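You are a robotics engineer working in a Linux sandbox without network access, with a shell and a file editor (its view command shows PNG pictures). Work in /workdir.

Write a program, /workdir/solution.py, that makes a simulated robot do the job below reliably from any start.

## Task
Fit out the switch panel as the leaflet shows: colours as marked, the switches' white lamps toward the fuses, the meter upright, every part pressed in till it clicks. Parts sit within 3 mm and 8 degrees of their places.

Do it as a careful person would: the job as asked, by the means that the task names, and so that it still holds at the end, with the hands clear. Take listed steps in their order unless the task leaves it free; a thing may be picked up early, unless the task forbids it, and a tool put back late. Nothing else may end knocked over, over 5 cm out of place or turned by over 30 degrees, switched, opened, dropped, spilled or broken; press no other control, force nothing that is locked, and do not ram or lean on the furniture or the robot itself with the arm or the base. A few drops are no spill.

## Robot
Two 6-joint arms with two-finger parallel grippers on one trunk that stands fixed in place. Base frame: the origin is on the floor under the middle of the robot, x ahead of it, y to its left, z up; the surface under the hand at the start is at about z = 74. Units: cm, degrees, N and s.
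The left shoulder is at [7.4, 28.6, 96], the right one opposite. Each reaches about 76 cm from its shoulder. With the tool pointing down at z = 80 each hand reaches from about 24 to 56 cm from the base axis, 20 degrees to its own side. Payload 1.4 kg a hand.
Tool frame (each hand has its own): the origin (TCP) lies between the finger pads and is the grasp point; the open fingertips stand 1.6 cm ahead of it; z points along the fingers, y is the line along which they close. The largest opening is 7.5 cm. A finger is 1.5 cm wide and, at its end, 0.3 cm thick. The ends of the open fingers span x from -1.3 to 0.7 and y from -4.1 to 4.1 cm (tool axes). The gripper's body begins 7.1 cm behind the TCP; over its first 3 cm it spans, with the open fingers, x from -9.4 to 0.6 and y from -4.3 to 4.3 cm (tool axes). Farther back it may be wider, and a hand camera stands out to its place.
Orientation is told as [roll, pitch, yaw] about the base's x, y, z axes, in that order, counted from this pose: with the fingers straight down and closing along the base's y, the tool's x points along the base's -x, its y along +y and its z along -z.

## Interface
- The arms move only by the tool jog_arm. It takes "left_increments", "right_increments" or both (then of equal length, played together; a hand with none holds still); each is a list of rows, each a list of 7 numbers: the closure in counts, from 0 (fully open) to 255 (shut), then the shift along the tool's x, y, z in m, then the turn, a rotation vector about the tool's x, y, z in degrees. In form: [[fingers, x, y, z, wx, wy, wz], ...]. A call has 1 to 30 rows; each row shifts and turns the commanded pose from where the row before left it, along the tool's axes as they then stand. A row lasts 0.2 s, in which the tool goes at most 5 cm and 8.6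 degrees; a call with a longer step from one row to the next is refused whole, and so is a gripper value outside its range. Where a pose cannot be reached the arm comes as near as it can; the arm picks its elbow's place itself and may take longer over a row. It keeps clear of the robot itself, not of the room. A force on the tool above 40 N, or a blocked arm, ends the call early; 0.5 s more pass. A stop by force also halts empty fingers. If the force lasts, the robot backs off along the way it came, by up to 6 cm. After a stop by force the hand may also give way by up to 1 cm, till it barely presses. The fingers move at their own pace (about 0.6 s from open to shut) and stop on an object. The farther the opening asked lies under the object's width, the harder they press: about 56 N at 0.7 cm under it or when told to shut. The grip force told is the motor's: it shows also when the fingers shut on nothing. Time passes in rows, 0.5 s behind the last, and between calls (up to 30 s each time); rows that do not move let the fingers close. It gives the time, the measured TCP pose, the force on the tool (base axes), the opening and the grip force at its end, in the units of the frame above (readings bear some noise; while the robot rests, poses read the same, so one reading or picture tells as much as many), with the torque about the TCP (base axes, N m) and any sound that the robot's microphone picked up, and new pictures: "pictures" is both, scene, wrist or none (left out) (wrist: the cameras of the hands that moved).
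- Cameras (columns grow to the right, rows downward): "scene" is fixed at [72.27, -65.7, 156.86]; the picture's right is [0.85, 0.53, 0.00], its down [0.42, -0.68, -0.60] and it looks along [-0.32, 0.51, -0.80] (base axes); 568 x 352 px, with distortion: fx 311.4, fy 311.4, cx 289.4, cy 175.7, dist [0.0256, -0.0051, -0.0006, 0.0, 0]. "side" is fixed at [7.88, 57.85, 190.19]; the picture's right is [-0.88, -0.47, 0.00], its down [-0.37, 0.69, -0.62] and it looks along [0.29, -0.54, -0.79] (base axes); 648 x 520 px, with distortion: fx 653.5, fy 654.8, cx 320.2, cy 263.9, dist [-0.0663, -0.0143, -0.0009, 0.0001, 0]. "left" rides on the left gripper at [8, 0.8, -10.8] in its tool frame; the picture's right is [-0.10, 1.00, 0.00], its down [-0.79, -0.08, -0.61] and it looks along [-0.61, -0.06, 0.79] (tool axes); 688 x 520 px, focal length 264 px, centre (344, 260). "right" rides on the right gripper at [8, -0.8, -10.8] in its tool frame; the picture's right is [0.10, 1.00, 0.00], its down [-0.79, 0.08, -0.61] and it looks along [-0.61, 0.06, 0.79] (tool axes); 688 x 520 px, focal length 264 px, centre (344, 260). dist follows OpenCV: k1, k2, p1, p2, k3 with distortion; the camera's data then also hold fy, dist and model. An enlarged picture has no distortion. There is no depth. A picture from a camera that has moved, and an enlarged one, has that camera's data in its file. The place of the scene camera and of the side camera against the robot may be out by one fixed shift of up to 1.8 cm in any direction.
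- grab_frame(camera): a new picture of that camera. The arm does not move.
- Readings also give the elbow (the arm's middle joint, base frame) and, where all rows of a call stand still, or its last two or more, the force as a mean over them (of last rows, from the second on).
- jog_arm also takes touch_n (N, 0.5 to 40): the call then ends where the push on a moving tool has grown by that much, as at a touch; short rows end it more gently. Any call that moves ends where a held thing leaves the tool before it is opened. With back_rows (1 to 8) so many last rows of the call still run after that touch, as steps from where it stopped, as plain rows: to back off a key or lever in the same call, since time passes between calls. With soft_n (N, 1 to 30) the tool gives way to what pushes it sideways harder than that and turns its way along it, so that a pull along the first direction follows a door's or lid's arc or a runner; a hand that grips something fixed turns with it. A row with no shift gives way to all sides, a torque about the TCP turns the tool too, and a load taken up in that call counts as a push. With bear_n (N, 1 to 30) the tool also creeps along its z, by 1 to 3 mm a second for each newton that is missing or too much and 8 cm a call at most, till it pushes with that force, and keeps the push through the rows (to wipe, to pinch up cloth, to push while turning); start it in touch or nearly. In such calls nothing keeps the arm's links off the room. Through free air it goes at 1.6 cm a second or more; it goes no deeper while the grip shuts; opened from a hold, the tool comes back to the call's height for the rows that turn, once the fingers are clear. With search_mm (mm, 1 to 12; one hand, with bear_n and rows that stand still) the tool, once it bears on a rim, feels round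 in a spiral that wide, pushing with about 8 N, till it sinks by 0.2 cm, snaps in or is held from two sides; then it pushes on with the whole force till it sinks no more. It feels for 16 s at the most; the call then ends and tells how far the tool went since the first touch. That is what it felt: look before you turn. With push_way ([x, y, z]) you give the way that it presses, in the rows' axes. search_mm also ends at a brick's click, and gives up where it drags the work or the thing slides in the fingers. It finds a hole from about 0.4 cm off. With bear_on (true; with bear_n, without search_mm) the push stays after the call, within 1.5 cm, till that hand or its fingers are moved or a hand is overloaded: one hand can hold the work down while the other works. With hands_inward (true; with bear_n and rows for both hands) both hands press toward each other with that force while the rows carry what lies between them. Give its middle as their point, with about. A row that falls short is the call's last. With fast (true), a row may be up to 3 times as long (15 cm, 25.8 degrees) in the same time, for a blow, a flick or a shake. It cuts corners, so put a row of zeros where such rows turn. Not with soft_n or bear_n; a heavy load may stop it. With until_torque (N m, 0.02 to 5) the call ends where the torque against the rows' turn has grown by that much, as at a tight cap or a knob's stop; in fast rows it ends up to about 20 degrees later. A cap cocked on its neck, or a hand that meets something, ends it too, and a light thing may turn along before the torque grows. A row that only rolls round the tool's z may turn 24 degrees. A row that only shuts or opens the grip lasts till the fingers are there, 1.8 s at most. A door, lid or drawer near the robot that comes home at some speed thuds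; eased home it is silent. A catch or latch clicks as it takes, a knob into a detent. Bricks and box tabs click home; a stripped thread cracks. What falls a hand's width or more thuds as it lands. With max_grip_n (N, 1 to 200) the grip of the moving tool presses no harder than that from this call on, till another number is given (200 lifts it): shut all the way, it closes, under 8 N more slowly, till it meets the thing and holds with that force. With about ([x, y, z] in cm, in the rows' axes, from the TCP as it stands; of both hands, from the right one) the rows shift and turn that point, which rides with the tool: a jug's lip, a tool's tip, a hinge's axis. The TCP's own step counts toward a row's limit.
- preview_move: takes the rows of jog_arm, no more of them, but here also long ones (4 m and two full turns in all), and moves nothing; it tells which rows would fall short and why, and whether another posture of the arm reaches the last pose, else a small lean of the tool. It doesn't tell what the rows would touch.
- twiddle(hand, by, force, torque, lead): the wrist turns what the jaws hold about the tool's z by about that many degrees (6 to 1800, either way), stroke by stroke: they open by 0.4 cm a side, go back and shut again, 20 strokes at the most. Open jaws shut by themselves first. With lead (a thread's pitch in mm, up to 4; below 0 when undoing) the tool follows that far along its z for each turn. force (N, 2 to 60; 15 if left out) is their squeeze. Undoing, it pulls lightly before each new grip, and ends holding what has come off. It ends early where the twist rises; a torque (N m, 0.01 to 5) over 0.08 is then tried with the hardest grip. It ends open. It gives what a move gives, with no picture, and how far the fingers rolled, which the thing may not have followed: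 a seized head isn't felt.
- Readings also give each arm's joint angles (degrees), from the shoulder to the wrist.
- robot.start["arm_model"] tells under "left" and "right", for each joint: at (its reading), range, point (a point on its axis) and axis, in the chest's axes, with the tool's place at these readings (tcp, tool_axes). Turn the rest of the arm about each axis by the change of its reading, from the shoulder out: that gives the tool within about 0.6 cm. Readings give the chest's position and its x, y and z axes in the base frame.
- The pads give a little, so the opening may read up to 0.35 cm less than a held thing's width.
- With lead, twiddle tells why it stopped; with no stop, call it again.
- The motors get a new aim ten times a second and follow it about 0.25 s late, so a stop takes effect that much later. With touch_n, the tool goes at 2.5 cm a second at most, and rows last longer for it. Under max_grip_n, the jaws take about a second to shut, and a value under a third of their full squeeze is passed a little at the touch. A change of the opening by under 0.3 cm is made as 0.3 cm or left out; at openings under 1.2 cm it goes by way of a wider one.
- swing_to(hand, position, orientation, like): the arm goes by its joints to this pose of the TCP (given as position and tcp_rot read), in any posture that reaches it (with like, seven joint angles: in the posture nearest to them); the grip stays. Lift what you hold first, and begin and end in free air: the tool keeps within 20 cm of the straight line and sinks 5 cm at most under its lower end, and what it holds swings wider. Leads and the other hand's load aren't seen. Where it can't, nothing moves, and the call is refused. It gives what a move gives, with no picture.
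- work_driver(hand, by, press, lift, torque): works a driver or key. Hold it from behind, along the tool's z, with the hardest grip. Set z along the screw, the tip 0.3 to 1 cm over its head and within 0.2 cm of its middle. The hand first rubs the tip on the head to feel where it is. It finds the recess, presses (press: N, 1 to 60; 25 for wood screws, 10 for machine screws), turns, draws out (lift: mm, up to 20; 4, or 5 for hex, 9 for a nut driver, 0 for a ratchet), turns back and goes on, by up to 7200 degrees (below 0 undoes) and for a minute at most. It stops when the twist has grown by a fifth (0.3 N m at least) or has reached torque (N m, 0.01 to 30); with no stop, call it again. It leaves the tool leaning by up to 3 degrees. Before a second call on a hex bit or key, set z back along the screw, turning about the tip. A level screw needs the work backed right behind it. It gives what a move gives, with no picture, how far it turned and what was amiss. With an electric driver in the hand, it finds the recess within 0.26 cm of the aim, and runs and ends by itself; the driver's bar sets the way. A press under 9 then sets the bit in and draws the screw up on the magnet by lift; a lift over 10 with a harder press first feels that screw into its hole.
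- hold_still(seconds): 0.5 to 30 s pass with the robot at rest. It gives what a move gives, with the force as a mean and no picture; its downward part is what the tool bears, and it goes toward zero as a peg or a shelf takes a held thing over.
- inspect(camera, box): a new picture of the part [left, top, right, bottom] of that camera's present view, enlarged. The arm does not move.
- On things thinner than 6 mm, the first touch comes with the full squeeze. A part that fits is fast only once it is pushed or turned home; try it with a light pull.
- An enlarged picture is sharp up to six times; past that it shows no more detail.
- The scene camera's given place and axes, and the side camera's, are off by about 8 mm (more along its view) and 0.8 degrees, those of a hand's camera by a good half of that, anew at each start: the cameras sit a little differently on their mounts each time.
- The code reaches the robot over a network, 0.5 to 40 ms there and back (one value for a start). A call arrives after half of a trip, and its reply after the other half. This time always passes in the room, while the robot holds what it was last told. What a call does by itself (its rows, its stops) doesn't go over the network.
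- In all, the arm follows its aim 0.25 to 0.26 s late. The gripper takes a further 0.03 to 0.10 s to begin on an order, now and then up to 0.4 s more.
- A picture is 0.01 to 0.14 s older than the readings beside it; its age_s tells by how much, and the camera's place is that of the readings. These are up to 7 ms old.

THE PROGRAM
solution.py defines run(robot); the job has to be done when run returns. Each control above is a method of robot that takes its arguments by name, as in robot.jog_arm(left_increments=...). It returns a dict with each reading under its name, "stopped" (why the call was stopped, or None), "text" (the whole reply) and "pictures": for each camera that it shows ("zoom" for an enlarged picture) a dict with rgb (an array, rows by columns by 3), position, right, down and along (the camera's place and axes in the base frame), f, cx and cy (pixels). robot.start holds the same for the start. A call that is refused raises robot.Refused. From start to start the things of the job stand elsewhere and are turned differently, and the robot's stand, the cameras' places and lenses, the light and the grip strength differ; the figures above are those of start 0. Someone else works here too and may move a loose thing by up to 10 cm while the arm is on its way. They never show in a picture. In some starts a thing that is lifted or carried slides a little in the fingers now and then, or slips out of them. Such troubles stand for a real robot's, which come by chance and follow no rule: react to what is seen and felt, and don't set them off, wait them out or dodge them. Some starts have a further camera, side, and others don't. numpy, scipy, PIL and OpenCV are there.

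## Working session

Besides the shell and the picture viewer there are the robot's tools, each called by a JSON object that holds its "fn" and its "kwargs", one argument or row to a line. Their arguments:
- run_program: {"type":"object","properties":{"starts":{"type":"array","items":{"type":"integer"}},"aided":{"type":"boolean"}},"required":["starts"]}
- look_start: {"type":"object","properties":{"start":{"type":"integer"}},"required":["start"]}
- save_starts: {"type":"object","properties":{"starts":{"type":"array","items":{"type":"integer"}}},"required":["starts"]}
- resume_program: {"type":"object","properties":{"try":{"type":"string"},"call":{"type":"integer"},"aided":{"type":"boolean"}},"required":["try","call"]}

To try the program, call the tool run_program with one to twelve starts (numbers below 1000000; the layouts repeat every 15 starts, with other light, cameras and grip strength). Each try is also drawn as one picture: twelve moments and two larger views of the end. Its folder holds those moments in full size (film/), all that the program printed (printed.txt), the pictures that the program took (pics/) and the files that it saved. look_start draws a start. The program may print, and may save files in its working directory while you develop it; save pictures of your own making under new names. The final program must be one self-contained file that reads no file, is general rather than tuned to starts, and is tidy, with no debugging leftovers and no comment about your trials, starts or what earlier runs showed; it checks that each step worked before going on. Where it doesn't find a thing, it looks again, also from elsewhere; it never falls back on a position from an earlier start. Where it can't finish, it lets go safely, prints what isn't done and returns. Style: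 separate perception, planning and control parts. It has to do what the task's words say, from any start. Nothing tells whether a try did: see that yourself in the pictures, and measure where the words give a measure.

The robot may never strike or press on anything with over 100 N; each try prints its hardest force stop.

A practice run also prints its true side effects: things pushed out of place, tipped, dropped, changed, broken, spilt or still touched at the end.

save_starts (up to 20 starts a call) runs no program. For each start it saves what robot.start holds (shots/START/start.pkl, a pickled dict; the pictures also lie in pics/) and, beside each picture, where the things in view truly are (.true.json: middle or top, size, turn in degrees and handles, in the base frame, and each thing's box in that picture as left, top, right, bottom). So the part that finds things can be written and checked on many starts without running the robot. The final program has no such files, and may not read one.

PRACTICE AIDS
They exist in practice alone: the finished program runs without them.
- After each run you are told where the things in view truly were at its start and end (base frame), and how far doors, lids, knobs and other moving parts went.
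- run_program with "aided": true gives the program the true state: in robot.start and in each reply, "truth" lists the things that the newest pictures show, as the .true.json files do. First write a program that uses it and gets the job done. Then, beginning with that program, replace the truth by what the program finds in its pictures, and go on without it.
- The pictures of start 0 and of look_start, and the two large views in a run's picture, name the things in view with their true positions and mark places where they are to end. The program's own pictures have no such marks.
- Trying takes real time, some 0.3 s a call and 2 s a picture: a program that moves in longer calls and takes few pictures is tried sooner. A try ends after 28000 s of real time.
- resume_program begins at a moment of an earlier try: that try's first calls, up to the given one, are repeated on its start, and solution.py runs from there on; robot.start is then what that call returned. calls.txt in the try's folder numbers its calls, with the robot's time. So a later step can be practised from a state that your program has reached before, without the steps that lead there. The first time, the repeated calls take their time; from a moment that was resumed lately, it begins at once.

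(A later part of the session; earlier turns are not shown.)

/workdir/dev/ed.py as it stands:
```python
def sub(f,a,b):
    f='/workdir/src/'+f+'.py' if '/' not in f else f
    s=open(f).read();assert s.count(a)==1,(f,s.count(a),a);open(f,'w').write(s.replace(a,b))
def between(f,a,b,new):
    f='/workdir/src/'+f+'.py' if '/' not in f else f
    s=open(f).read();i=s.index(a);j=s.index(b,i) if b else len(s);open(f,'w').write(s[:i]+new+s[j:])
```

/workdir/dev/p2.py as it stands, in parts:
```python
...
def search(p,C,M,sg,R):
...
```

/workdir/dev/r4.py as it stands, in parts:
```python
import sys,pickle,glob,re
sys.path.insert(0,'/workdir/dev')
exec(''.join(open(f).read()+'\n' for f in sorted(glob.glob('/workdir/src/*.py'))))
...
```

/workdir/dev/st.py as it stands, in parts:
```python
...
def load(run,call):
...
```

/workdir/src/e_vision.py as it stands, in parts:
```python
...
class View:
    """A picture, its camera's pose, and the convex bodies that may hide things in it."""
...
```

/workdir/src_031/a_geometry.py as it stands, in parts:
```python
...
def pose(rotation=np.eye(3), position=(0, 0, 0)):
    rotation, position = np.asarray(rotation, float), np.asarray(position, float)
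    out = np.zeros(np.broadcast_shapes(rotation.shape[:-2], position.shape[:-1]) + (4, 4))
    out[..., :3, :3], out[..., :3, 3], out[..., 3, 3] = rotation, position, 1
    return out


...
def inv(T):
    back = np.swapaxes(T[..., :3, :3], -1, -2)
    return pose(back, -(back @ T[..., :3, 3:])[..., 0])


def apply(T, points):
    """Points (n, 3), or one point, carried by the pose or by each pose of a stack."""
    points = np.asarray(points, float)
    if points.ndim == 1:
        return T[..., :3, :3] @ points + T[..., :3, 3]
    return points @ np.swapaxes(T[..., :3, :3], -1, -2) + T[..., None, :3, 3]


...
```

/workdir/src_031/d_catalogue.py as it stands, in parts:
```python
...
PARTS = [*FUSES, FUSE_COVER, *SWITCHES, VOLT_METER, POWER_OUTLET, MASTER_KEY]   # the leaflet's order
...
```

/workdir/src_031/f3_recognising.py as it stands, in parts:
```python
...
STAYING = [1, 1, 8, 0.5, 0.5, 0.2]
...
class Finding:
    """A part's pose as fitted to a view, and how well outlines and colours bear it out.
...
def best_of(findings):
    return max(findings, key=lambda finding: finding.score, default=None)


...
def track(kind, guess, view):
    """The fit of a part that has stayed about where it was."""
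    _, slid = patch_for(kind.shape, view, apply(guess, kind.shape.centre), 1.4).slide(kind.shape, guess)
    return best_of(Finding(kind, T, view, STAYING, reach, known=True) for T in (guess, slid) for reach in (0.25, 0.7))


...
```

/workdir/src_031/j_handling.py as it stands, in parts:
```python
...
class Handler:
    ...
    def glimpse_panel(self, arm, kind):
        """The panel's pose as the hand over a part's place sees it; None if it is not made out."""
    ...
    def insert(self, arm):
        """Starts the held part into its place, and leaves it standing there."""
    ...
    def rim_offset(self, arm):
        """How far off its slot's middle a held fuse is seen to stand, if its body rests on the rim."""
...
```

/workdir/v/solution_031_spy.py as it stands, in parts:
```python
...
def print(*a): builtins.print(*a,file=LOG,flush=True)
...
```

```bash
cd /workdir && awk '/STEP advance yellow fuse/{p=1} /STEP advance fuse cover/{p=0} p' runs/031_start44/log.txt | grep -v -E "findpanel" | cut -c1-190 | head -120
```

```text
[849s c347 r1329 p115] STEP advance yellow fuse
   f66 track yellow fuse su0.68 sh0.87 in1.0 [-0.62  0.05 -0.35  0.02  0.02  0.01] 
[855s c349 r1337 p116] carry yellow fuse turn c3.7 right w1.90 lean42>42 at[ 66.44 -41.23] to[ 40.91 -26.9 ] tip[-0.35 -0.16  0.95]
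   f67 track yellow fuse su0.45 sh0.96 in0.9 [-0.2   0.45 -0.99 -0.1   0.18 -0.01] 
   f68 track yellow fuse su-0.16 sh0.92 in0.8 [ 0.22 -0.89 -0.31 -0.19  0.09 -0.11] 
   reach miss [ 0.21 -0.18  0.35]
   f69 track yellow fuse su-0.01 sh0.99 in0.8 [-0.21 -0.25 -0.58  0.05  0.03  0.07] 
Setback: the fingers do not get round the yellow fuse
[879s c360 r1361 p117] seek_panel 
   f70 panel [-0.17 -0.05  0.13 -0.05 -0.09 -0.01]
[885s c362 r1367 p118] STEP advance yellow fuse
   f71 track yellow fuse su0.60 sh0.95 in1.0 [-0.46 -0.14 -0.09 -0.13  0.01 -0.1 ] 
[892s c364 r1375 p119] carry yellow fuse turn c3.8 right w1.88 lean45>45 at[ 66.6  -41.28] to[36.94 27.58] tip[ 0.   -0.16  0.59]
   f72 track yellow fuse su0.41 sh1.00 in1.0 [ 0.93  0.58  0.12  0.16  0.27 -0.05] 
   f73 track yellow fuse su-0.04 sh0.97 in1.0 [ 0.28  0.17  0.25 -0.   -0.   -0.19] 
   f74 held_ yellow fuse su0.05 sh0.84 in0.9 [ 0.04 -0.01  0.06  0.    0.01  0.  ] 
   -> picked open1.80 vs plan [ 0.03  0.19 -0.05  0.1   0.    0.05]
[918s c376 r1406 p120] put_down 
   f75 held_ yellow fuse su-0.43 sh0.62 in0.9 [-0.81 -0.24  0.08  0.   -0.05  0.09] UNSURE
[941s c384 r1436 p121] STEP advance yellow fuse
   f76 track yellow fuse su0.07 sh1.00 in1.0 [ 1.09 -1.11 -0.12 -0.    0.1   0.05] 
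[941s c385 r1438 p122] carry yellow fuse fit c0.0 left w1.88 lean33>57 at[36.68 27.3 ] to[51.61 -6.5 ] tip[ 0.   -0.08  1.49]
   f77 track yellow fuse su0.75 sh0.83 in1.0 [ 0.2   0.23  0.18 -0.15 -0.1   0.02] 
   f78 track yellow fuse su0.73 sh0.70 in1.0 [ 0.18  0.24 -0.03 -0.04  0.    0.09] 
   f79 held_ yellow fuse su0.72 sh0.98 in0.9 [ 0.03  0.12 -0.01 -0.01  0.   -0.03] 
   -> picked open1.80 vs plan [-0.06 -0.18  0.11 -0.1   0.01 -0.05]
[974s c398 r1476 p123] insert 
   f80 held_ yellow fuse su-0.40 sh0.98 in0.9 [ 0.01  0.02 -0.    0.    0.   -0.01] 
   f81 panel [-0.09  0.07  0.11  0.04 -0.05 -0.06]
   f82 panel [-0.24  0.09 -0.26  0.13 -0.09 -0.12]
   seen [-0.    0.3  -0.39]
   -> enter [1. 1.] depth0.38 rel[ 0.49  0.03  0.41  0.15  0.21 -0.46] lean57
[1010s c412 r1542 p124] STEP push_home yellow fuse
   f83 panel [-0.22  0.09  0.21 -0.12  0.08 -0.07]
   f84 plugg yellow fuse su0.44 sh0.97 in1.0 [-8.51 -0.3   0.64 -0.07 -0.07  0.74] 
   f85 stuck yellow fuse su0.52 sh0.96 in0.9 [15.47 -9.58 -6.96  0.25  0.6   0.45] 
   f86 panel [ 0.01  0.05 -0.05  0.01  0.07 -0.05]
   f87 plugg yellow fuse su0.48 sh0.95 in1.0 [-9.36  0.27  0.43  0.06 -0.08  0.82] 
   f88 stuck yellow fuse su0.53 sh0.99 in1.0 [14.13  8.    4.08 -0.13  0.41  0.56] 
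   f89 panel [-0.15 -0.02  0.03 -0.03 -0.01 -0.03]
   f90 plugg yellow fuse su0.65 sh0.99 in0.9 [-11.17  -0.94   0.43  -0.02   0.01   0.64] 
   f91 stuck yellow fuse su0.63 sh1.00 in1.0 [-11.92  -0.48   0.63  -0.11  -0.01   0.72] 
Setback: the yellow fuse does not stand in its place
[1035s c420 r1571 p127] seek_panel 
   f92 panel [-0.05  0.07  0.05  0.04  0.01 -0.03]
[1040s c422 r1577 p127] STEP advance yellow fuse
   f93 track yellow fuse su0.49 sh0.99 in1.0 [ 0.19  0.46 -0.07 -0.02 -0.01  0.03] 
[1046s c424 r1583 p128] carry yellow fuse fit c0.0 left w1.88 lean46>57 at[51.62 -6.49] to[51.62 -6.53] tip[ 0.   -0.08  1.49]
   f94 track yellow fuse su0.67 sh0.97 in0.8 [-0.31  0.35 -1.83  0.05  0.02 -0.09] 
   f95 track yellow fuse su0.52 sh0.96 in0.8 [-0.19  0.1  -2.54  0.04 -0.12  0.  ] 
   f96 track yellow fuse su0.51 sh0.97 in0.8 [-0.19 -0.54  4.24  0.05 -0.05  0.01] 
   f97 held_ yellow fuse su-0.37 sh0.95 in0.9 [ 0.02 -0.2  -0.01  0.02  0.    0.02] 
   -> picked open1.84 vs plan [ 0.11 -0.62 -0.16 -0.64 -0.01 -0.39]
[1081s c440 r1620 p129] insert 
   f98 held_ yellow fuse su-0.72 sh0.96 in0.9 [ 0.02 -0.08 -0.01  0.    0.01  0.01] 
   f99 panel [-0.04  0.14  0.15 -0.04  0.02 -0.03]
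Setback: the yellow fuse sits badly in the hand
   f100 held_ yellow fuse su-0.70 sh0.99 in0.9 [ 0.03 -0.06 -0.    0.    0.01  0.  ] 
[1089s c446 r1638 p130] put_down 
   f101 held_ yellow fuse su0.72 sh1.00 in0.9 [ 0.02 -0.08 -0.   -0.    0.    0.  ] 
[1111s c454 r1666 p130] seek_panel 
   f102 panel [-0.06  0.08 -0.25  0.14 -0.08 -0.01]
[1119s c457 r1675 p130] STEP advance yellow fuse
   f103 track yellow fuse su0.74 sh0.85 in1.0 [-0.23 -0.38  0.2  -0.16 -0.13 -0.02] 
[1125s c459 r1684 p132] carry yellow fuse fit c1.2 left w1.88 lean33>57 at[36.64 25.93] to[51.65 -6.47] tip[ 0.   -0.08  1.49]
   f104 track yellow fuse su0.77 sh0.73 in1.0 [ 0.1  -0.01 -0.08  0.18  0.02 -0.03] 
   f105 track yellow fuse su0.75 sh0.73 in1.0 [ 0.05  0.3  -0.03 -0.04 -0.03 -0.05] 
   f106 track yellow fuse su0.78 sh0.78 in1.0 [ 0.04 -0.49 -0.14  0.    0.12 -0.01] 
   f107 held_ yellow fuse su0.76 sh0.92 in0.9 [-0.02  0.15 -0.01 -0.01 -0.   -0.01] 
   -> picked open1.80 vs plan [-0.07 -0.39  0.13 -0.16  0.    0.17]
[1162s c476 r1729 p134] insert 
   f108 held_ yellow fuse su-0.42 sh0.97 in0.9 [-0.02  0.05 -0.01 -0.   -0.   -0.  ] 
   f109 panel [-0.08  0.06 -0.14  0.11 -0.09 -0.05]
   f110 panel [-0.2   0.07 -0.12  0.05 -0.06 -0.13]
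   seen [ 0.23  0.24 -0.18]
   -> enter [1. 1.] depth0.18 rel[ 0.53 -0.39  0.27  0.29  0.18 -0.27] lean57
   f111 held_ yellow fuse su-0.42 sh0.85 in0.9 [-0.21 -1.33 -0.41  0.1   0.14  0.14] 
   f112 panel [-0.06  0.13  0.17 -0.09  0.08 -0.07]
   reach miss [-0.27  0.19 -0.59]
   f113 panel [-0.17  0.13  0.08 -0.11  0.08 -0.09]
   seen [-0.28 -0.76 -1.16]
   -> enter [1. 1.] depth0.00 rel[-0.83  0.68 -0.32 -0.39 -0.68 -1.19] lean56
   f114 held_ yellow fuse su-0.49 sh0.90 in0.9 [-32.57  -0.04  -2.6   -0.07  -1.24   0.21] 
   f115 panel [-0.04  0.09  0.04  0.01  0.03 -0.05]
Setback: the yellow fuse sits badly in the hand
   f116 held_ yellow fuse su-0.41 sh0.87 in0.9 [-0.01  0.04  0.01  0.    0.   -0.  ] 
[1232s c505 r1879 p135] put_down 
   f117 held_ yellow fuse su0.30 sh0.96 in0.9 [-0.06  0.03  0.02 -0.   -0.    0.  ] 
[1251s c513 r1910 p136] seek_panel 
   f118 panel [-0.06  0.09 -0.11  0.04 -0.03 -0.02]
[1259s c516 r1919 p136] STEP advance yellow fuse
   f119 track yellow fuse su0.75 sh0.88 in1.0 [-0.01 -0.75  0.21  0.12 -0.15  0.04] 
[1265s c518 r1927 p138] carry yellow fuse turn c2.1 left w1.88 lean0>0 at[36.72 25.95] to[33.56 -0.77] tip[0.   0.16 0.95]
   f120 track yellow fuse su0.56 sh0.85 in1.0 [-0.06  0.14 -0.22  0.14 -0.05 -0.03] 
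   f121 track yellow fuse su0.42 sh0.81 in1.0 [ 0.08 -0.01 -0.18 -0.03  0.01 -0.01] 
   f122 held_ yellow fuse su0.39 sh0.91 in0.9 [ 0.01  0.09 -0.02 -0.01  0.01  0.01] 
   -> picked open1.80 vs plan [-0.02  0.14  0.09  0.07 -0.01 -0.1 ]
[1286s c528 r1954 p139] put_down 
   f123 held_ yellow fuse su0.54 sh0.95 in0.9 [-0.03  0.05  0.01 -0.    0.    0.  ] 
[1303s c535 r1978 p139] STEP advance yellow fuse
   f124 track yellow fuse su0.70 sh0.88 in1.0 [-0.63  0.32  0.3   0.02  0.03 -0.07] 
[1303s c536 r1980 p140] carry yellow fuse fit c0.0 right w1.88 lean33>57 at[33.86 -1.11] to[51.69 -6.45] tip[ 0.   -0.08  1.49]
   f125 track yellow fuse su0.76 sh0.77 in1.0 [ 0.22 -0.62  0.01 -0.11  0.08  0.07] 
   f126 track yellow fuse su0.78 sh0.79 in1.0 [ 0.03  0.1  -0.03  0.    0.07  0.01] 
   f127 track yellow fuse su0.78 sh0.75 in1.0 [-0.33  0.27  0.01 -0.    0.06 -0.05] 
   f128 held_ yellow fuse su0.76 sh0.99 in0.9 [ 0.02  0.15  0.   -0.03 -0.01 -0.01] 
   -> picked open1.80 vs plan [-0.09 -0.61  0.13 -0.14  0.02  0.24]
[1346s c554 r2026 p142] insert 
   f129 held_ yellow fuse su-0.50 sh0.81 in0.9 [ 0.01  0.1   0.   -0.01 -0.    0.  ] 
   f130 panel [ 0.01 -0.08 -0.36  0.13 -0.09 -0.12]
   f131 panel [-0.14 -0.17  0.25 -0.2  -0.14 -0.17]
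   seen [ 0.15 -0.03 -0.67]
   f132 panel [-0.14 -0.13  0.06  0.04  0.02 -0.15]
   seen [ 0.02  0.08 -0.6 ]
   -> enter [1. 1.] depth0.57 rel[-0.25  0.08 -0.12 -0.16 -0.03 -0.64] lean56
[1387s c570 r2114 p143] STEP push_home yellow fuse
   f133 panel [-0.13 -0.08 -0.15  0.09  0.07 -0.08]
   f134 plugg yellow fuse su0.64 sh1.00 in0.8 [ 0.95  0.97 -0.66 -0.   -0.08  0.33] 
   f135 panel [-0.09 -0.05 -0.11  0.04  0.19 -0.11]
   TEXT ['heard: snap']
```

```bash
cd /workdir && grep -n -B7 -A3 "cover is not in the hand" runs/031_start40/log.txt | cut -c1-190; echo; grep -n -B7 -A3 "red fuse is not in the hand" runs/031_start46/log.txt | cut -c1-190; echo; grep -B8 "RESULT red switch" runs/031_start51/log.txt | cut -c1-190; echo; grep -h -B4 "do not get round" runs/031_start*/log.txt | cut -c1-190
```

```text
159-   press right lean9 str27 top80.15 travel0.49 clicks1 3:79.76 9:79.78 18:79.76
160-   -> RESULT yellow fuse done=True proud=0.00 panel[ 48.37 -14.88] -89.8
161-[1066s c438 r1662 p120] STEP advance fuse cover
162-   f89 track fuse cover su0.52 sh0.98 in1.0 [-0.05 -0.16  0.07 -0.06 -0.    0.06] 
163-[1077s c442 r1688 p133] carry fuse cover fit c1.5 left w2.06 lean36>36 at[65.26 15.36] to[ 52.35 -10.37] tip[-2.38  0.    1.62]
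164-   f90 track fuse cover su0.00 sh0.00 in0.0 [  0.     0.     0.    48.1  -29.96  -0.  ] UNSURE
165-   f91 track fuse cover su0.00 sh0.00 in0.0 [    0.       0.       0.    5257.96 -2218.14   316.76] UNSURE
166:Setback: the fuse cover is not in the hand
167-[1121s c453 r1734 p136] seek_panel 
168-   f92 panel [-0.01 -0.01  0.12 -0.04  0.05  0.01]
169-[1126s c455 r1740 p136] STEP advance fuse cover

85-[664s c292 r1060 p82] put_down 
86-   f44 held_ red fuse su0.12 sh0.99 in0.9 [-0.04 -0.02  0.01 -0.   -0.    0.  ] 
87-[684s c300 r1086 p82] STEP advance red fuse
88-   f45 track red fuse su0.65 sh0.99 in1.0 [-0.56 -0.37 -0.14 -0.    0.08 -0.11] 
89-[684s c301 r1088 p83] carry red fuse fit c0.0 right w1.88 lean33>57 at[ 35.15 -36.98] to[52.79 -3.45] tip[ 0.   -0.08  1.49]
90-   f46 track red fuse su-1.00 sh0.00 in0.1 [ 0.    0.    0.   -2.04 -0.    1.65] UNSURE
91-   f47 track red fuse su-1.00 sh0.00 in0.1 [-0.    0.   -0.   -2.02 -0.    1.66] UNSURE
92:Setback: the red fuse is not in the hand
93-[716s c313 r1119 p84] seek_panel 
94-   f48 panel [ 0.06  0.03  0.34 -0.03 -0.08 -0.02]
95-[722s c315 r1123 p84] STEP advance red fuse

   f183 panel [-0.02 -0.1   0.02 -0.05  0.01 -0.11]
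   -> enter [1. 1.] depth0.86 rel[-0.57  0.53 -0.1   0.04 -0.04 -0.88] lean2
[2016s c784 r2996 p197] STEP push_home red switch
   f184 panel [-0.15 -0.13 -0.05  0.06 -0.03 -0.09]
   f185 plugg red switch su0.63 sh0.77 in0.8 [ 2.26  2.34  0.23 -0.03  0.11  1.1 ] 
   f186 panel [-0.18 -0.1   0.12 -0.07  0.01 -0.1 ]
   TEXT ['heard: snap']
   press right lean5 str30 top80.33 travel1.10 clicks1 3:80.33 10:79.82
   -> RESULT red switch done=True proud=0.00 panel[ 46.88 -14.6 ] -88.6

   f67 track yellow fuse su0.45 sh0.96 in0.9 [-0.2   0.45 -0.99 -0.1   0.18 -0.01] 
   f68 track yellow fuse su-0.16 sh0.92 in0.8 [ 0.22 -0.89 -0.31 -0.19  0.09 -0.11] 
   reach miss [ 0.21 -0.18  0.35]
   f69 track yellow fuse su-0.01 sh0.99 in0.8 [-0.21 -0.25 -0.58  0.05  0.03  0.07] 
Setback: the fingers do not get round the yellow fuse
--
   reach miss [0.18 0.16 0.26]
   f123 track blue switch su0.66 sh0.97 in1.0 [ 0.19  0.09  0.36  0.04  0.03 -0.01] 
   reach miss [0.25 0.34 0.32]
   f124 track blue switch su0.67 sh0.96 in1.0 [-0.37  0.04  0.47 -0.02 -0.06  0.05] 
Setback: the fingers do not get round the blue switch
--
   reach miss [-0.17  0.05 -0.35]
   f172 track red switch su0.45 sh0.98 in1.0 [-0.11 -1.63  0.19  0.05 -0.05  0.11] 
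   reach miss [-0.28  0.15 -0.47]
   f173 track red switch su0.45 sh0.95 in1.0 [ 0.09 -1.68  0.09  0.05 -0.07  0.02] 
Setback: the fingers do not get round the red switch
--
   f143 track green switch su0.78 sh0.87 in1.0 [-0.06 -0.26  0.54  0.29  0.37  0.21] 
   f144 track green switch su0.65 sh0.92 in1.0 [-0.28  0.15  0.27 -0.    0.09 -0.11] 
   reach miss [0.26 0.17 0.52]
   f145 track green switch su0.74 sh0.96 in1.0 [ 0.05  0.24  0.69  0.03 -0.11  0.05] 
Setback: the fingers do not get round the green switch
```

```bash
cd /workdir && python3 - <<'EOF'
import sys
sys.path.insert(0,'/workdir/dev')
from ed import *
sub('f3_recognising','''    return best_of(Finding(kind, T, view, STAYING, reach, known=True) for T in (guess, slid) for reach in (0.25, 0.7))
''','''    findings = [Finding(kind, T, view, STAYING, reach, known=True)
                for T in (guess, slid) for reach in (0.25, 0.7)]
    return best_of(finding for finding in findings if finding.in_sight >= min(findings[0].in_sight, 0.2))
''')
EOF
cat > dev/r5.py <<'EOF'
import sys,pickle,glob,re
sys.path.insert(0,'/workdir/dev')
exec(''.join(open(f).read()+'\n' for f in sorted(glob.glob('/workdir/src/*.py'))))
np.set_printoptions(precision=2,suppress=True,linewidth=190)
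K={k.name:k for k in PARTS}
for run in sorted(glob.glob('/workdir/runs/031_start*')+glob.glob('/workdir/runs/028_start*')):
    for l in open(run+'/log.txt'):
        m=re.match(r'\s+f(\d+) track .* in0\.[012] .*UNSURE',l)
        if not m: continue
        n=int(m[1]);name,kn,pv,rest=pickle.load(open(f'{run}/f{n:03d}.pkl','rb'))
        f=track(K[kn],rest[0],View(*pv));print(run[-11:],l[:48].strip(),'=>',f.sure,round(f.support,2),round(f.share,2),round(f.in_sight,2))
EOF
python3 dev/r5.py
python3 - <<'EOF'
import glob,re
for run in sorted(glob.glob('/workdir/runs/031_start*')):
    L=open(run+'/log.txt').read().split('\n');seen=[]
    for i,l in enumerate(L):
        if l.startswith('   seen'): seen.append(l[8:])
        if '-> enter' in l and seen:
            nx=[x for x in L[i+1:i+6] if 'plugg' in x]
            print(run[-2:],' '.join(seen),re.search(r'depth\S+',l)[0],re.search(r'\[.*\]',nx[0])[0] if nx else '')
            seen=[]
EOF
```

```text
028_start33 f34 track red fuse su0.00 sh0.00 in0.0 [0. 0. => False 0.0 0.0 0.0
028_start33 f47 track blue fuse su-1.00 sh0.00 in0.2 [-0. => False -1.0 0.0 1.0
028_start34 f78 track blue fuse su0.00 sh0.00 in0.0 [ 0. => False -1.0 0.0 1.0
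028_start34 f104 track yellow fuse su-1.00 sh0.00 in0.1 [ => False -1.0 0.0 1.0
028_start35 f33 track red fuse su0.00 sh0.00 in0.0 [0. 0. => False 0.0 0.0 0.0
028_start35 f34 track red fuse su0.60 sh0.00 in0.1 [-0. => False 0.6 0.0 0.11
028_start35 f35 track red fuse su0.03 sh0.00 in0.1 [ 0. => False 0.03 0.0 0.07
028_start35 f99 track fuse cover su-1.00 sh0.00 in0.0 [ 0 => False -0.43 0.14 1.0
028_start36 f59 track yellow fuse su-1.00 sh0.00 in0.1 [0 => False -1.0 0.0 1.0
028_start36 f61 track yellow fuse su-1.00 sh0.00 in0.1 [ => False -1.0 0.0 1.0
028_start37 f34 track red fuse su0.00 sh0.00 in0.0 [ 0. => False -1.0 0.0 0.59
028_start37 f40 track red fuse su0.00 sh0.00 in0.0 [ 0. => False -1.0 0.0 0.79
028_start37 f47 track red fuse su0.44 sh0.06 in0.1 [-0. => False -0.68 0.09 0.58
028_start37 f48 track red fuse su0.84 sh0.00 in0.1 [-0. => False -0.77 0.14 0.51
028_start38 f18 track orange fuse su-1.00 sh0.00 in0.0 [ => False -1.0 0.0 1.0
028_start38 f19 track orange fuse su0.60 sh0.55 in0.1 [ 0 => False -1.0 0.0 1.0
028_start38 f20 track orange fuse su0.58 sh0.00 in0.0 [-0 => False -0.99 0.0 1.0
028_start38 f25 track orange fuse su0.00 sh0.00 in0.0 [ 0 => False -1.0 0.0 0.97
028_start39 f16 track orange fuse su0.39 sh0.00 in0.0 [ 0 => False -1.0 0.0 1.0
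028_start39 f17 track orange fuse su-1.00 sh0.00 in0.1 [0 => False -1.0 0.0 1.0
031_start40 f90 track fuse cover su0.00 sh0.00 in0.0 [  0 => False -0.66 0.38 0.99
031_start40 f91 track fuse cover su0.00 sh0.00 in0.0 [ => False -0.78 0.36 0.96
031_start40 f215 track master key su-1.00 sh0.00 in0.2 [ => False -1.0 0.0 0.21
031_start44 f154 track yellow switch su0.00 sh0.00 in0.0 => False 0.0 0.0 0.0
031_start44 f155 track yellow switch su0.00 sh0.00 in0.0 => False 0.0 0.0 0.0
031_start46 f46 track red fuse su-1.00 sh0.00 in0.1 [ 0. => False -1.0 0.0 1.0
031_start46 f47 track red fuse su-1.00 sh0.00 in0.1 [-0. => False -1.0 0.0 1.0
031_start48 f194 track master key su-1.00 sh0.00 in0.1 [ => False -1.0 0.08 1.0
031_start49 f64 track blue fuse su0.00 sh0.00 in0.0 [ 0. => False -1.0 0.0 1.0
031_start49 f78 track blue fuse su-0.95 sh0.00 in0.1 [0. => False -1.0 0.0 1.0
031_start49 f79 track blue fuse su-1.00 sh0.00 in0.2 [0. => False -1.0 0.0 0.22
031_start49 f242 track volt meter su-0.66 sh0.00 in0.0 [ => False -0.66 0.0 0.01
031_start50 f41 track red fuse su0.00 sh0.00 in0.0 [0. 0. => False 0.0 0.0 0.0
031_start50 f42 track red fuse su0.60 sh0.00 in0.0 [-0. => False 0.6 0.0 0.02
031_start50 f43 track red fuse su0.36 sh0.00 in0.0 [ 0. => False 0.36 0.0 0.05
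031_start51 f60 track yellow fuse su-1.00 sh0.00 in0.0 [- => False -1.0 0.0 1.0
40 [ 0.04 -0.14 -0.5 ] depth0.47 [ 0.78  1.55 -0.09 -0.02 -0.02 -0.05]
40 [ 0.04  0.07 -0.73] depth0.70 [ 0.53  0.43  0.1   0.   -0.02  0.26]
40 [ 0.03  0.05 -0.5 ] depth0.46 [ 0.39  2.46  0.3  -0.02 -0.01  0.09]
40 [ 0.05 -0.02 -0.48] depth0.44 [ 1.88  2.56 -0.22 -0.01 -0.02  0.49]
41 [ 0.24 -0.13 -0.66] [ 0.18 -0.18 -0.67] [ 0.05 -0.11 -0.65] depth0.59 [ 1.61  0.66  0.21  0.01 -0.02  0.24]
41 [ 0.03 -0.04 -0.49] depth0.48 [ 1.44  1.98  0.3   0.   -0.    0.44]
41 [ 0.23 -0.21 -0.65] [ 0.25 -0.15 -0.66] [ 0.03 -0.01 -0.63] depth0.56 [ 0.57  1.14 -0.04 -0.01 -0.03  0.27]
41 [ 0.2  -0.24 -0.66] [ 0.12 -0.1  -0.66] [ 0.05 -0.08 -0.65] depth0.57 [ 0.93  0.99  0.18 -0.   -0.04  0.23]
42 [-0.23 -0.12 -0.66] [-0.24 -0.09 -0.66] [-0.04 -0.01 -0.65] depth0.63 [ 0.88 -1.07  0.17  0.01 -0.05 -0.16]
42 [ 0.24 -0.18 -0.67] [ 0.18 -0.12 -0.64] [ 0.01 -0.03 -0.65] depth0.61 [ 1.55  0.24  0.26 -0.   -0.02  0.26]
42 [ 0.18 -0.18 -0.67] [ 0.   -0.05 -0.63] depth0.59 [ 1.6   0.43 -0.05 -0.01 -0.01  0.27]
42 [ 0.2  -0.05 -0.66] [ 0.13 -0.05 -0.62] [ 0.01 -0.05 -0.64] depth0.61 
43 [-0.05 -0.15 -0.48] depth0.52 [ 0.91 -1.56  0.26  0.01 -0.   -0.07]
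43 [ 0.02 -0.13 -0.49] depth0.46 [ 0.61  1.61 -0.34 -0.02 -0.04 -0.01]
43 [ 0.02 -0.05 -0.68] depth0.65 [ 0.7   0.7   0.02  0.   -0.03  0.24]
43 [ 0.05  0.04 -0.74] depth0.71 [ 1.02  0.44  0.29  0.01 -0.06  0.18]
44 [ 0.01 -0.01 -0.52] depth0.50 [ 0.88  1.3   0.32  0.   -0.03 -0.12]
44 [ 0.04 -0.05 -0.54] depth0.56 [ 1.48  2.02 -0.42 -0.01 -0.01  0.37]
44 [ 0.25 -0.13 -0.66] [ 0.2  -0.08 -0.67] [ 0.05 -0.07 -0.65] depth0.59 [ 1.87  0.64  0.01 -0.   -0.01  0.23]
44 [-0.    0.3  -0.39] depth0.38 [-8.51 -0.3   0.64 -0.07 -0.07  0.74]
44 [ 0.23  0.24 -0.18] depth0.18 
44 [-0.28 -0.76 -1.16] depth0.00 
44 [ 0.15 -0.03 -0.67] [ 0.02  0.08 -0.6 ] depth0.57 [ 0.95  0.97 -0.66 -0.   -0.08  0.33]
45 [ 0.03 -0.04 -0.6 ] depth0.58 [ 0.54  0.22  0.24  0.   -0.01 -0.14]
45 [ 0.2  -0.15 -0.66] [ 0.14 -0.06 -0.68] [ 0.06 -0.05 -0.67] depth0.63 [ 0.84  0.84  0.57  0.01 -0.03  0.24]
45 [ 0.01 -0.06 -0.55] depth0.54 [ 0.57  1.15 -0.37 -0.   -0.02  0.33]
45 [ 0.25 -0.22 -0.65] [ 0.25 -0.05 -0.66] [ 0.03 -0.02 -0.63] depth0.60 [ 0.72  1.46 -0.36 -0.01 -0.04  0.31]
46 [ 0.08 -0.12 -0.7 ] depth0.71 [ 3.87  0.55 -0.57 -0.03  0.    0.17]
46 [ 0.23 -0.27 -0.66] [ 0.2  -0.14 -0.66] [ 0.03 -0.04 -0.63] depth0.59 [ 0.91  1.08 -0.03 -0.   -0.    0.26]
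46 [-0.03 -0.21 -0.67] [-0.02 -0.19 -0.67] [-0.02 -0.18 -0.67] depth0.68 [ 0.87 -0.91  0.13 -0.   -0.05  0.22]
47 [ 0.06 -0.   -0.76] depth0.74 [ 0.94  0.3  -0.16  0.   -0.07  0.23]
47 [ 0.04 -0.04 -0.54] depth0.51 [ 0.67  1.69 -0.31 -0.01 -0.04  0.37]
47 [ 0.19 -0.13 -0.66] [ 0.03  0.03 -0.63] depth0.58 [ 0.61  1.1   0.08 -0.   -0.02  0.25]
48 [ 0.25 -0.16 -0.65] [ 0.2  -0.12 -0.66] [-0.02 -0.01 -0.62] depth0.58 [-0.5  -0.49  0.08  0.   -0.01  0.28]
48 [ 0.18 -0.21 -0.66] [ 0.04 -0.05 -0.6 ] depth0.54 [ 0.69  0.95 -0.07 -0.   -0.03  0.28]
48 [ 0.02 -0.09 -0.56] depth0.55 [ 0.6   1.85 -0.23 -0.01 -0.04  0.3 ]
48 [ 0.01  0.1  -0.41] depth0.39 [ 0.63  1.44  0.04 -0.   -0.01  0.13]
49 [ 0.03 -0.12 -0.66] depth0.61 [ 0.95 -0.14 -0.1   0.   -0.05 -0.2 ]
49 [ 0.01 -0.14 -0.57] depth0.54 [ 0.81 -1.12  0.1   0.01 -0.04 -0.15]
49 [ 0.01 -0.11 -0.55] depth0.52 [ 1.88  0.55 -0.36 -0.    0.01  0.33]
49 [ 0.03 -0.08 -0.62] depth0.60 [ 2.49 -0.4  -0.11  0.   -0.    0.3 ]
50 [-0.01  0.11 -0.52] depth0.52 [ 0.49 -0.88 -0.02 -0.01 -0.01  0.16]
50 [ 0.    0.03 -0.26] depth0.30 
50 [-0.04 -0.07 -0.7 ] depth0.68 [ 0.49 -0.09 -0.15 -0.01 -0.05  0.27]
50 [-0.19 -0.15 -0.66] [-0.19 -0.14 -0.66] [-0.03 -0.07 -0.64] depth0.62 [ 0.76 -0.13 -0.5  -0.01 -0.03  0.26]
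50 [ 0.01 -0.05 -0.5 ] depth0.46 [ 1.33  1.46  0.37  0.02 -0.    0.42]
51 [-0.05 -0.04 -0.45] depth0.45 [ 0.59 -1.56 -0.96 -0.02 -0.01  0.47]
51 [ 0.04 -0.2  -0.77] [ 0.04 -0.2  -0.78] [ 0.04 -0.2  -0.77] depth0.74 [ 0.71  0.13 -0.18  0.   -0.03  0.1 ]
51 [ 0.01  0.06 -0.51] depth0.53 [ 0.84  0.63 -0.1  -0.   -0.04  0.41]
```

```bash
cd /workdir && python3 - <<'EOF'
import sys
sys.path.insert(0,'/workdir/dev')
from ed import *
between('j_handling','    def rim_offset','    def drag','''    def rim_offset(self, arm):
        """How far off its slot's middle a held fuse is seen to stand; None if too little to matter."""
        grip = arm.grip
        panel = self.glimpse_panel(arm, grip.kind)
        if panel is None:
            return None
        x, y, _ = apply(inv(panel @ grip.kind.mouth) @ arm.tool, grip.pose[:3, 3])
        return np.array([x, y, 0]) if abs(x) > 0.085 or abs(y) > 0.18 else None

''')
EOF
cat build.py src/a_geometry.py src/c_models.py src/d_catalogue.py
```

```text
import glob,sys
parts=[open(f).read().strip('\n') for f in sorted(glob.glob('/workdir/src/*.py'))]
text='\n\n\n'.join(parts)+'\n'
open('/workdir/dev/sol.py','w').write(text)
if len(sys.argv)>1:
    extra=''.join('\n\n'+open(f).read() for f in sys.argv[1:] if f!='final')
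    open('/workdir/solution.py','w').write(text+extra)
print(len(text.split('\n')),'lines')
"""Fits out the switch panel: fuses, fuse cover, switches, volt meter, power outlet, master key.

Units are cm, degrees and N. Poses are 4x4 matrices; most helpers also take stacks of them.
The file has these parts: geometry, the arms' kinematics, models of the things, perception,
planning, control, and the job itself.
"""
import copy
import functools
import itertools

import cv2
import numpy as np
from scipy.linalg import block_diag
from scipy.ndimage import gaussian_filter1d
from scipy.optimize import least_squares
from scipy.spatial import ConvexHull
from scipy.spatial.transform import Rotation

# =============================================================================================
# Geometry
# =============================================================================================

EX, EY, EZ = np.eye(3)


def unit(v):
    v = np.asarray(v, float)
    return v / np.maximum(np.linalg.norm(v, axis=-1, keepdims=True), 1e-12)


def rot(vector):
    """Rotation matrices of rotation vectors in degrees."""
    v = np.radians(np.asarray(vector, float))
    angle = np.linalg.norm(v, axis=-1)[..., None, None]
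    k = np.cross(np.eye(3), unit(v)[..., None, :])
    return np.eye(3) + np.sin(angle) * k + (1 - np.cos(angle)) * (k @ k)


def rotvec(matrix):
    return np.degrees(Rotation.from_matrix(matrix).as_rotvec())


def pose(rotation=np.eye(3), position=(0, 0, 0)):
    rotation, position = np.asarray(rotation, float), np.asarray(position, float)
    out = np.zeros(np.broadcast_shapes(rotation.shape[:-2], position.shape[:-1]) + (4, 4))
    out[..., :3, :3], out[..., :3, 3], out[..., 3, 3] = rotation, position, 1
    return out


def shift(position):
    return pose(position=position)


def turn(axis, angle):
    return pose(rot(np.asarray(angle, float)[..., None] * axis))


def inv(T):
    back = np.swapaxes(T[..., :3, :3], -1, -2)
    return pose(back, -(back @ T[..., :3, 3:])[..., 0])


def apply(T, points):
    """Points (n, 3), or one point, carried by the pose or by each pose of a stack."""
    points = np.asarray(points, float)
    if points.ndim == 1:
        return T[..., :3, :3] @ points + T[..., :3, 3]
    return points @ np.swapaxes(T[..., :3, :3], -1, -2) + T[..., None, :3, 3]


def nudge(twist):
    """Pose of a rotation vector and a shift, six numbers in all."""
    twist = np.asarray(twist, float)
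    return pose(rot(twist[..., :3]), twist[..., 3:])


def twist_of(T):
    return np.concatenate([rotvec(T[..., :3, :3]), T[..., :3, 3]], axis=-1)


def about(point, T):
    """The motion T, carried out about a point."""
    return shift(point) @ T @ shift(-np.asarray(point, float))


def angle_between(a, b):
    return np.degrees(np.arccos(np.clip(np.sum(unit(a) * unit(b), axis=-1), -1, 1)))


def align(a, b):
    """Smallest rotation that takes direction a to direction b."""
    axis = np.cross(a, b)
    if np.linalg.norm(axis) < 1e-9 and np.ndim(axis) == 1:
        axis = np.cross(a, EX if abs(unit(a)[0]) < 0.9 else EY)
    return rot(unit(axis) * angle_between(a, b)[..., None])


def heading(v):
    return np.degrees(np.arctan2(v[..., 1], v[..., 0]))


def ramp(value, low, high):
    """0 at low, 1 at high, and constant beyond them."""
    return np.clip((value - low) / (high - low), 0, 1)


def corners(low, high):
    return np.array(list(itertools.product(*zip(low, high))), float)
# =============================================================================================
# Models of the things
# =============================================================================================


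class Prism:
    """A convex outline drawn up from one height to another. Without thickness it is a print."""

    def __init__(self, colour, outline, bottom, top, bevel=0.0):
        self.colour, self.bottom, self.top, self.bevel = colour, bottom, top, bevel
        self.outline = np.asarray(outline, float)
        self.flat = bottom == top
        ring = np.c_[self.outline, np.zeros(len(outline))]
        self.vertices = np.r_[ring + bottom * EZ, ring + top * EZ]
        self.sides = unit(np.cross(np.roll(ring, -1, axis=0) - ring, EZ))
        self.planes = np.r_[np.c_[self.sides, -np.sum(self.sides * ring, axis=1)],
                            [[0, 0, -1, bottom], [0, 0, 1, -top]]]

    def moved(self, offset):
        x, y, z = offset
        return Prism(self.colour, self.outline + [x, y], self.bottom + z, self.top + z, self.bevel)

    def edges(self):
        """The ends of each edge's core line, and the normals of the faces that meet there."""
        count = len(self.sides)
        before = np.roll(self.sides, 1, axis=0)
        inward = (self.sides + before) / (1 + np.sum(self.sides * before, axis=1, keepdims=True))
        low = self.vertices[:count] - self.bevel * (inward - EZ)
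        high = self.vertices[count:] - self.bevel * (inward + EZ)
        for i in range(count):
            j = (i + 1) % count
            if self.flat:
                yield high[i], high[j], self.sides[i] + 1e3 * EZ, self.sides[i] - 1e3 * EZ
            else:
                yield high[i], high[j], self.sides[i], EZ
                yield low[i], low[j], self.sides[i], -EZ
                yield low[i], high[i], self.sides[i], before[i]


def block(colour, width, depth, bottom, top, at=(0, 0), bevel=0.0):
    outline = np.array([[-1, -1], [1, -1], [1, 1], [-1, 1]]) * [width / 2, depth / 2]
    return Prism(colour, outline + at, bottom, top, bevel)


def disc(colour, diameter, bottom, top, at=(0, 0), bevel=0.0):
    angles = np.radians(np.arange(0, 360, 9))
    outline = diameter / 2 * np.c_[np.cos(angles), np.sin(angles)]
    return Prism(colour, outline + at, bottom, top, bevel)


def frame(colour, width, depth, wall, bottom, top):
    return ([block(colour, width, wall, bottom, top, (0, s * (depth - wall) / 2)) for s in (-1, 1)]
            + [block(colour, wall, depth, bottom, top, (s * (width - wall) / 2, 0)) for s in (-1, 1)])


class Shape:
    """A stack of prisms, with points spread along its edges for fitting it to pictures."""

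    def __init__(self, prisms, spacing=0.16):
        self.prisms = prisms
        self.solids = [prism for prism in prisms if not prism.flat]
        self.vertices = np.concatenate([prism.vertices for prism in self.solids])
        self.low, self.high = self.vertices.min(axis=0), self.vertices.max(axis=0)
        self.centre = (self.low + self.high) / 2
        self.radius = np.linalg.norm(self.vertices - self.centre, axis=1).max()
        rows = []
        for number, prism in enumerate(prisms):
            for start, end, first, second in prism.edges():
                length = np.linalg.norm(end - start)
                count = int(np.clip(length / spacing, 1, 24))
                for part in (np.arange(count) + 1) / (count + 1):
                    rows.append([*start + part * (end - start), *unit(end - start), *first, *second,
                                 prism.bevel, number])
        rows = np.array(rows)
        self.core, self.along, self.first, self.second = np.split(rows[:, :12], 4, axis=1)
        self.bevel, self.owner = rows[:, 12], rows[:, 13].astype(int)
        self.colour = np.array([prism.colour for prism in prisms])[self.owner]
        self.printed = np.array([prism.flat for prism in prisms])[self.owner]


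def ray_entry(planes, eye, points, grown=0.0):
    """Share of the way from the eye to each point at which a convex body is met; inf if never."""
    start = planes[:, :3] @ eye + planes[:, 3] - grown
    slope = (points - eye) @ planes[:, :3].T
    slope[np.abs(slope) < 1e-9] = 1e-9
    share = -start / slope
    near = np.where(slope < 0, share, 0).max(axis=1, initial=0)
    far = np.where(slope > 0, share, np.inf).min(axis=1)
    return np.where(near < far, near, np.inf)


def depth_in(planes, points):
    """How deep each point lies in a convex body; below 0 outside it."""
    return -(np.asarray(points) @ planes[:, :3].T + planes[:, 3]).max(axis=-1)


def moved_planes(T, planes):
    normals = planes[:, :3] @ T[:3, :3].T
    return np.c_[normals, planes[:, 3] - normals @ T[:3, 3]]


def hull_planes(points):
    return np.unique(np.round(ConvexHull(points).equations, 5), axis=0)


def rest_pose(shape, down):
    """The shape on a level top, centred over the origin, on its stable face nearest to down."""
    planes = hull_planes(shape.vertices)
    face = planes[np.argmax(planes[:, :3] @ unit(down))]
    T = pose(align(face[:3], -EZ), [0, 0, -face[3]])
    return shift(-apply(T, shape.centre) * [1, 1, 0]) @ T
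# The panel's frame: origin in the middle of its face, x along it, y toward the fuses, z up.
# A part's frame: origin in the middle of the end that goes in first, axes as the panel's.

TABLE = 74.0
PANEL_HEIGHT = 3.8
RAIL_HEIGHT = 0.95
COLUMNS = (-10.5, -6.5, -2.5, 1.5)
SWITCH_COLOURS = ("yellow", "blue", "green", "red")
FUSE_COLOURS = ("orange", "red", "blue", "yellow")
SWITCH_ROW, FUSE_ROW = -2.0, 4.0
COVER_AT, METER_AT, OUTLET_AT, KEY_AT = (-4.5, FUSE_ROW), (8.8, 3.6), (10.6, -2.0), (5.8, -2.0)


def panel_shape():
    arc = np.radians(np.arange(0, 91, 30))
    outline = [0.57 * np.c_[np.cos(arc + k * np.pi / 2), np.sin(arc + k * np.pi / 2)]
               + np.multiply(signs, [12.92, 6.22])
               for k, signs in enumerate([(1, 1), (-1, 1), (-1, -1), (1, -1)])]
    prisms = [Prism("black", np.concatenate(outline), 0.18 - PANEL_HEIGHT, 0),
              block("hole", 15.4, 1.4, 0, RAIL_HEIGHT, COVER_AT),
              block("hole", 1.245, 0.845, 0, 0, KEY_AT), block("hole", 4.445, 2.445, 0, 0, METER_AT),
              disc("hole", 2.845, 0, 0, OUTLET_AT)]
    for x, switch, fuse in zip(COLUMNS, SWITCH_COLOURS, FUSE_COLOURS):
        prisms += [block("hole", 2.045, 3.645, 0, 0, (x, SWITCH_ROW)),
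                   block("hole", 1.945, 0.545, RAIL_HEIGHT, RAIL_HEIGHT, (x, FUSE_ROW)),
                   block(switch, 2.43, 0.43, 0.02, 0.02, (x, -4.6)),
                   block(fuse, 0.84, 0.84, 0.02, 0.02, (x - 0.9, 2.0))]
    return Shape(prisms, spacing=0.25)


def fuse_shape(colour):
    blades = [block("metal", 0.53, 0.05, 0, 0.675, (x, 0)) for x in (-0.465, 0.465)]
    return Shape([block(colour, 1.88, 0.51, 0.675, 1.9, bevel=0.06)] + blades, spacing=0.09)


def switch_shape(colour):
    return Shape([block(colour, 2.0, 3.58, 0, 2.0, bevel=0.11),
                  block("black", 2.4, 4.2, 1.98, 2.31, bevel=0.1),
                  block(colour, 1.95, 3.36, 2.3, 3.5, bevel=0.2),
                  block("white", 1.17, 0.83, 3.51, 3.51, (0, 0.93))])


def meter_shape():
    scale = [block(colour, 1.24, 0.45, 2.83, 2.83, (x, 0.65))
             for colour, x in (("red", -1.24), ("yellow", 0), ("green", 1.24))]
    return Shape([block("black", 4.4, 2.4, 0, 1.8, bevel=0.11),
                  block("black", 5.0, 3.0, 1.8, 2.8, bevel=0.12),
                  block("white", 4.45, 2.44, 2.82, 2.82)] + scale)


PANEL = panel_shape()
COVER = Shape(frame("white", 16.08, 2.13, 0.29, 0, 0.45) + frame("white", 16.0, 2.05, 0.28, 2.35, 2.38))
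OUTLET = Shape([disc("black", 2.8, 0, 1.94, bevel=0.1), disc("black", 3.6, 1.94, 3.0),
                disc("metal", 2.39, 3.0, 3.0), disc("black", 1.95, 3.01, 3.01)])
KEY = Shape([block("red", 2.95, 0.66, 1.92, 3.79, bevel=0.17), disc("red", 2.0, 1.6, 1.92),
             block("red", 1.17, 0.77, 0, 1.6, bevel=0.08)])
WOODEN_BLOCK = Shape([block("timber", 19.0, 5.0, 0, 1.7), block("hole", 1.3, 0.9, 1.7, 1.7, (7, 0))]
                     + [block("hole", 2.0, 0.6, 1.7, 1.7, (x, 0)) for x in (-7, -3.5, 0, 3.5)], 0.25)

LEAFLET = Shape([Prism("white", [[-9.65, 0], [9.65, 0], [0, 26.5]], -21, 21)], spacing=0.8)


class Kind:
    """A part: its shape, how it may lie, and where and how it goes into the panel.

    rests are the directions that may point down; on the first few, steady, it may be set down.
    jaws are its axes along which it can be gripped, and turns the turns that leave it alike.
    It starts to go in at the height mouth, is home depth lower, and its fit is plug wide.
    """

    def __init__(self, name, shape, at, mouth, depth, plug, rests, steady, jaws, turns=(0, 180),
                 solids=None, squeeze=30, over=False, hollow=0.0, bite=0.0):
        self.name, self.shape, self.colour = name, shape, shape.prisms[0].colour
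        self.colours = {self.colour, "white"} if name == "volt meter" else {self.colour}
        self.mouth, self.depth, self.plug = shift([*at, mouth]), depth, np.array(plug)
        self.seat = self.mouth @ shift(-depth * EZ)
        self.rests = [rest_pose(shape, down) for down in rests]
        self.steady = self.rests[:steady]
        self.jaws, self.turns = jaws, turn(EZ, np.array(turns))
        self.marked = len(turns) == 1
        self.clear = shape is COVER
        self.flat = np.min(shape.high - shape.low) < 1
        self.solids, self.squeeze = solids or shape.solids, squeeze
        self.over = over        # it goes over a rail instead of into a hole
        self.hollow = hollow    # the gap that the fingertips leave when they press on its top
        self.bite = bite        # a slender part is pressed home in a grip that covers this much of it
        vertices = np.concatenate([solid.vertices for solid in self.solids])
        self.hull, self.corners = hull_planes(vertices), vertices[ConvexHull(vertices).vertices]
        self.skin = np.r_[self.corners, shape.core[::len(shape.core) // 40]]


def foot_of(kind, T):
    """The height of a part's lowest point."""
    return apply(T, kind.corners)[..., 2].min(axis=-1)


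FUSES = [Kind(colour + " fuse", fuse_shape(colour), (x, FUSE_ROW), RAIL_HEIGHT, 0.92, (1.9, 0.5),
              [EY, EX, EZ], 1, (EX, EY, EZ), solids=[block(colour, 1.88, 0.51, 0, 1.9)], bite=0.6)
         for colour, x in zip(FUSE_COLOURS, COLUMNS)]
FUSE_COVER = Kind("fuse cover", COVER, COVER_AT, RAIL_HEIGHT, RAIL_HEIGHT, (15.4, 1.4),
                  [-EZ, EY, EZ], 2, (EY, EZ), solids=[block("white", 16.0, 2.06, 0, 2.38)],
                  squeeze=15, over=True)
SWITCHES = [Kind(colour + " switch", switch_shape(colour), (x, SWITCH_ROW), 0, 1.98, (2.0, 3.6),
                 [-EZ, (1, 0, -0.1), (-1, 0, -0.1), (0, 1, -0.15), (0, -1, -0.15), EZ], 3,
                 (EX, EY, EZ), turns=(0,)) for colour, x in zip(SWITCH_COLOURS, COLUMNS)]
VOLT_METER = Kind("volt meter", meter_shape(), METER_AT, 0, 1.8, (4.4, 2.4),
                  [-EZ, (0, 1, -0.15), (0, -1, -0.15), (1, 0, -0.15), (-1, 0, -0.15), EZ], 3,
                  (EX, EY, EZ), turns=(0,))
POWER_OUTLET = Kind("power outlet", OUTLET, OUTLET_AT, 0, 1.94, (2.8, 2.8),
                    [-EZ, (0, 1, -0.2), EZ], 2, (EX,), turns=range(0, 360, 20), hollow=2.5)
MASTER_KEY = Kind("master key", KEY, KEY_AT, 0, 1.6, (1.2, 0.8),
                  [(0, 1, 0.35), (0, 1, -0.35), EX, EZ, -EZ], 1, (EX, EY), squeeze=60, bite=1.2)
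PARTS = [*FUSES, FUSE_COVER, *SWITCHES, VOLT_METER, POWER_OUTLET, MASTER_KEY]   # the leaflet's order


@functools.lru_cache(maxsize=None)
def panel_with(kinds):
    """The panel's shape with these parts pressed home; the clear cover and its contents left out."""
    filled = [kind.seat[:2, 3] for kind in kinds]
    shown = [kind for kind in kinds if FUSE_COVER not in kinds or kind not in [*FUSES, FUSE_COVER]]
    bare = [prism for prism in PANEL.prisms
            if not any(np.allclose(prism.outline.mean(axis=0), at, atol=0.1) for at in filled)]
    parts = [prism.moved(kind.seat[:3, 3]) for kind in shown for prism in kind.shape.prisms]
    return Shape(bare + parts, spacing=0.25)


# The hand, in the tool's frame. A finger's outline as x, z, and its thickness at each z.
FINGER_OUTLINE = np.array([[0.6, -7.1], [0.6, 1.58], [-0.48, 1.58], [-1.65, 0], [-3.3, -2], [-5, -4],
                           [-9.4, -5.6], [-9.4, -7.1]])
FINGER_THICKNESS = ([-7.1, -5.5, -3.5, -1.5, 0, 1.58], [2.35, 2.35, 1.45, 0.75, 0.42, 0.28])
PALM = corners([-9.4, -4.6, -10.1], [0.6, 4.6, -5.6])
TIP = np.array([0.06, 0, 1.58])
FINGERTIP_CORNERS = corners([-0.48, -0.28, 1.58], [0.6, 0.28, 1.58])       # of the shut hand
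WIDEST = 7.5


def finger_points(outline, opening):
    """Points on the inner and outer faces of the two fingers."""
    x, z = outline.T
    thickness = np.interp(z, *FINGER_THICKNESS)
    return [np.concatenate([np.c_[x, side * (opening / 2 + share * thickness), z] for share in (0, 1)])
            for side in (-1, 1)]


def hand_blinds(tool, opening):
    """The fingers and the palm as convex bodies."""
    tips = finger_points(np.r_[FINGER_OUTLINE[1:6], [[0.6, -4]]], opening)
    roots = finger_points(np.r_[FINGER_OUTLINE[[0, 5, 6, 7]], [[0.6, -4]]], opening)
    return [moved_planes(tool, hull_planes(points)) for points in tips + roots + [PALM]]


def dense_outline():
    points = []
    for start, end in zip(FINGER_OUTLINE[:-1], FINGER_OUTLINE[1:]):
        share = 0.0
        while share < 1:
            points.append(start + share * (end - start))
            share += np.interp(points[-1][1], [-5, 0], [1.6, 0.45]) / np.linalg.norm(end - start)
    return np.array(points + [[-0.3, 0.5], [-0.8, -0.7], [-1.3, -2], [-2, -3.5]])


def doubted(balls):
    """Balls that allow for more doubt the farther they lie from the fingertips."""
    distance = np.linalg.norm((balls[:, :3] - TIP)[:, ::2], axis=1)
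    return np.c_[balls[:, :3], balls[:, 3] + 0.04 * np.maximum(distance - 0.6, 0)]


FINGER_BALLS = doubted(np.array([[*point, 0] for points in finger_points(dense_outline(), 0)
                                 for point in points]))
HAND_BALLS = doubted(np.array(
    [[x, y, -8.6, 1.7] for x in (-8.2, -5.7, -3.2, -0.7) for y in (-3.4, -1.1, 1.1, 3.4)]
    + [[-4.4, 0, z, 3.3] for z in (-12, -14.5, -17, -19.5)]
    + [[x, 0, -12.3, 1.0] for x in (0, 2, 4, 6)]
    + [[*point, 0.3] for point in apply(pose(rot(-37.6 * EY), [8.7, 0, -11.8]),
                                        corners([-1, -1.9, -1], [1, 1.9, 1]))]))
LINK_BALLS = {1: [[0, 0, z, 4.5] for z in (8, 14, 20, 26)],
              2: [[x, 0, 6, 4.2] for x in (0, 6, 12, 18, 24.5)],
              3: [[3.5, 0, 0, 4], [7.4, 0, 0, 3.8], [7.4, 0, 4, 3.6], [7.4, 0, 7, 3.6]]}


def hand_balls(opening):
    """The hand as points with radii, at one opening or at each of several."""
    sides = np.r_[np.repeat([-0.5, 0.5], len(FINGER_BALLS) // 2), np.zeros(len(HAND_BALLS))]
    return np.r_[FINGER_BALLS, HAND_BALLS] + np.multiply.outer(opening, np.outer(sides, [0, 1, 0, 0]))


def carried(T, balls):
    balls = np.asarray(balls, float)
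    points = apply(T, balls[..., :3])
    return np.concatenate([points, np.broadcast_to(balls[..., 3:], points.shape[:-1] + (1,))], -1)


def link_balls(frames):
    return np.concatenate([carried(frames[link], balls) for link, balls in LINK_BALLS.items()], -2)
```

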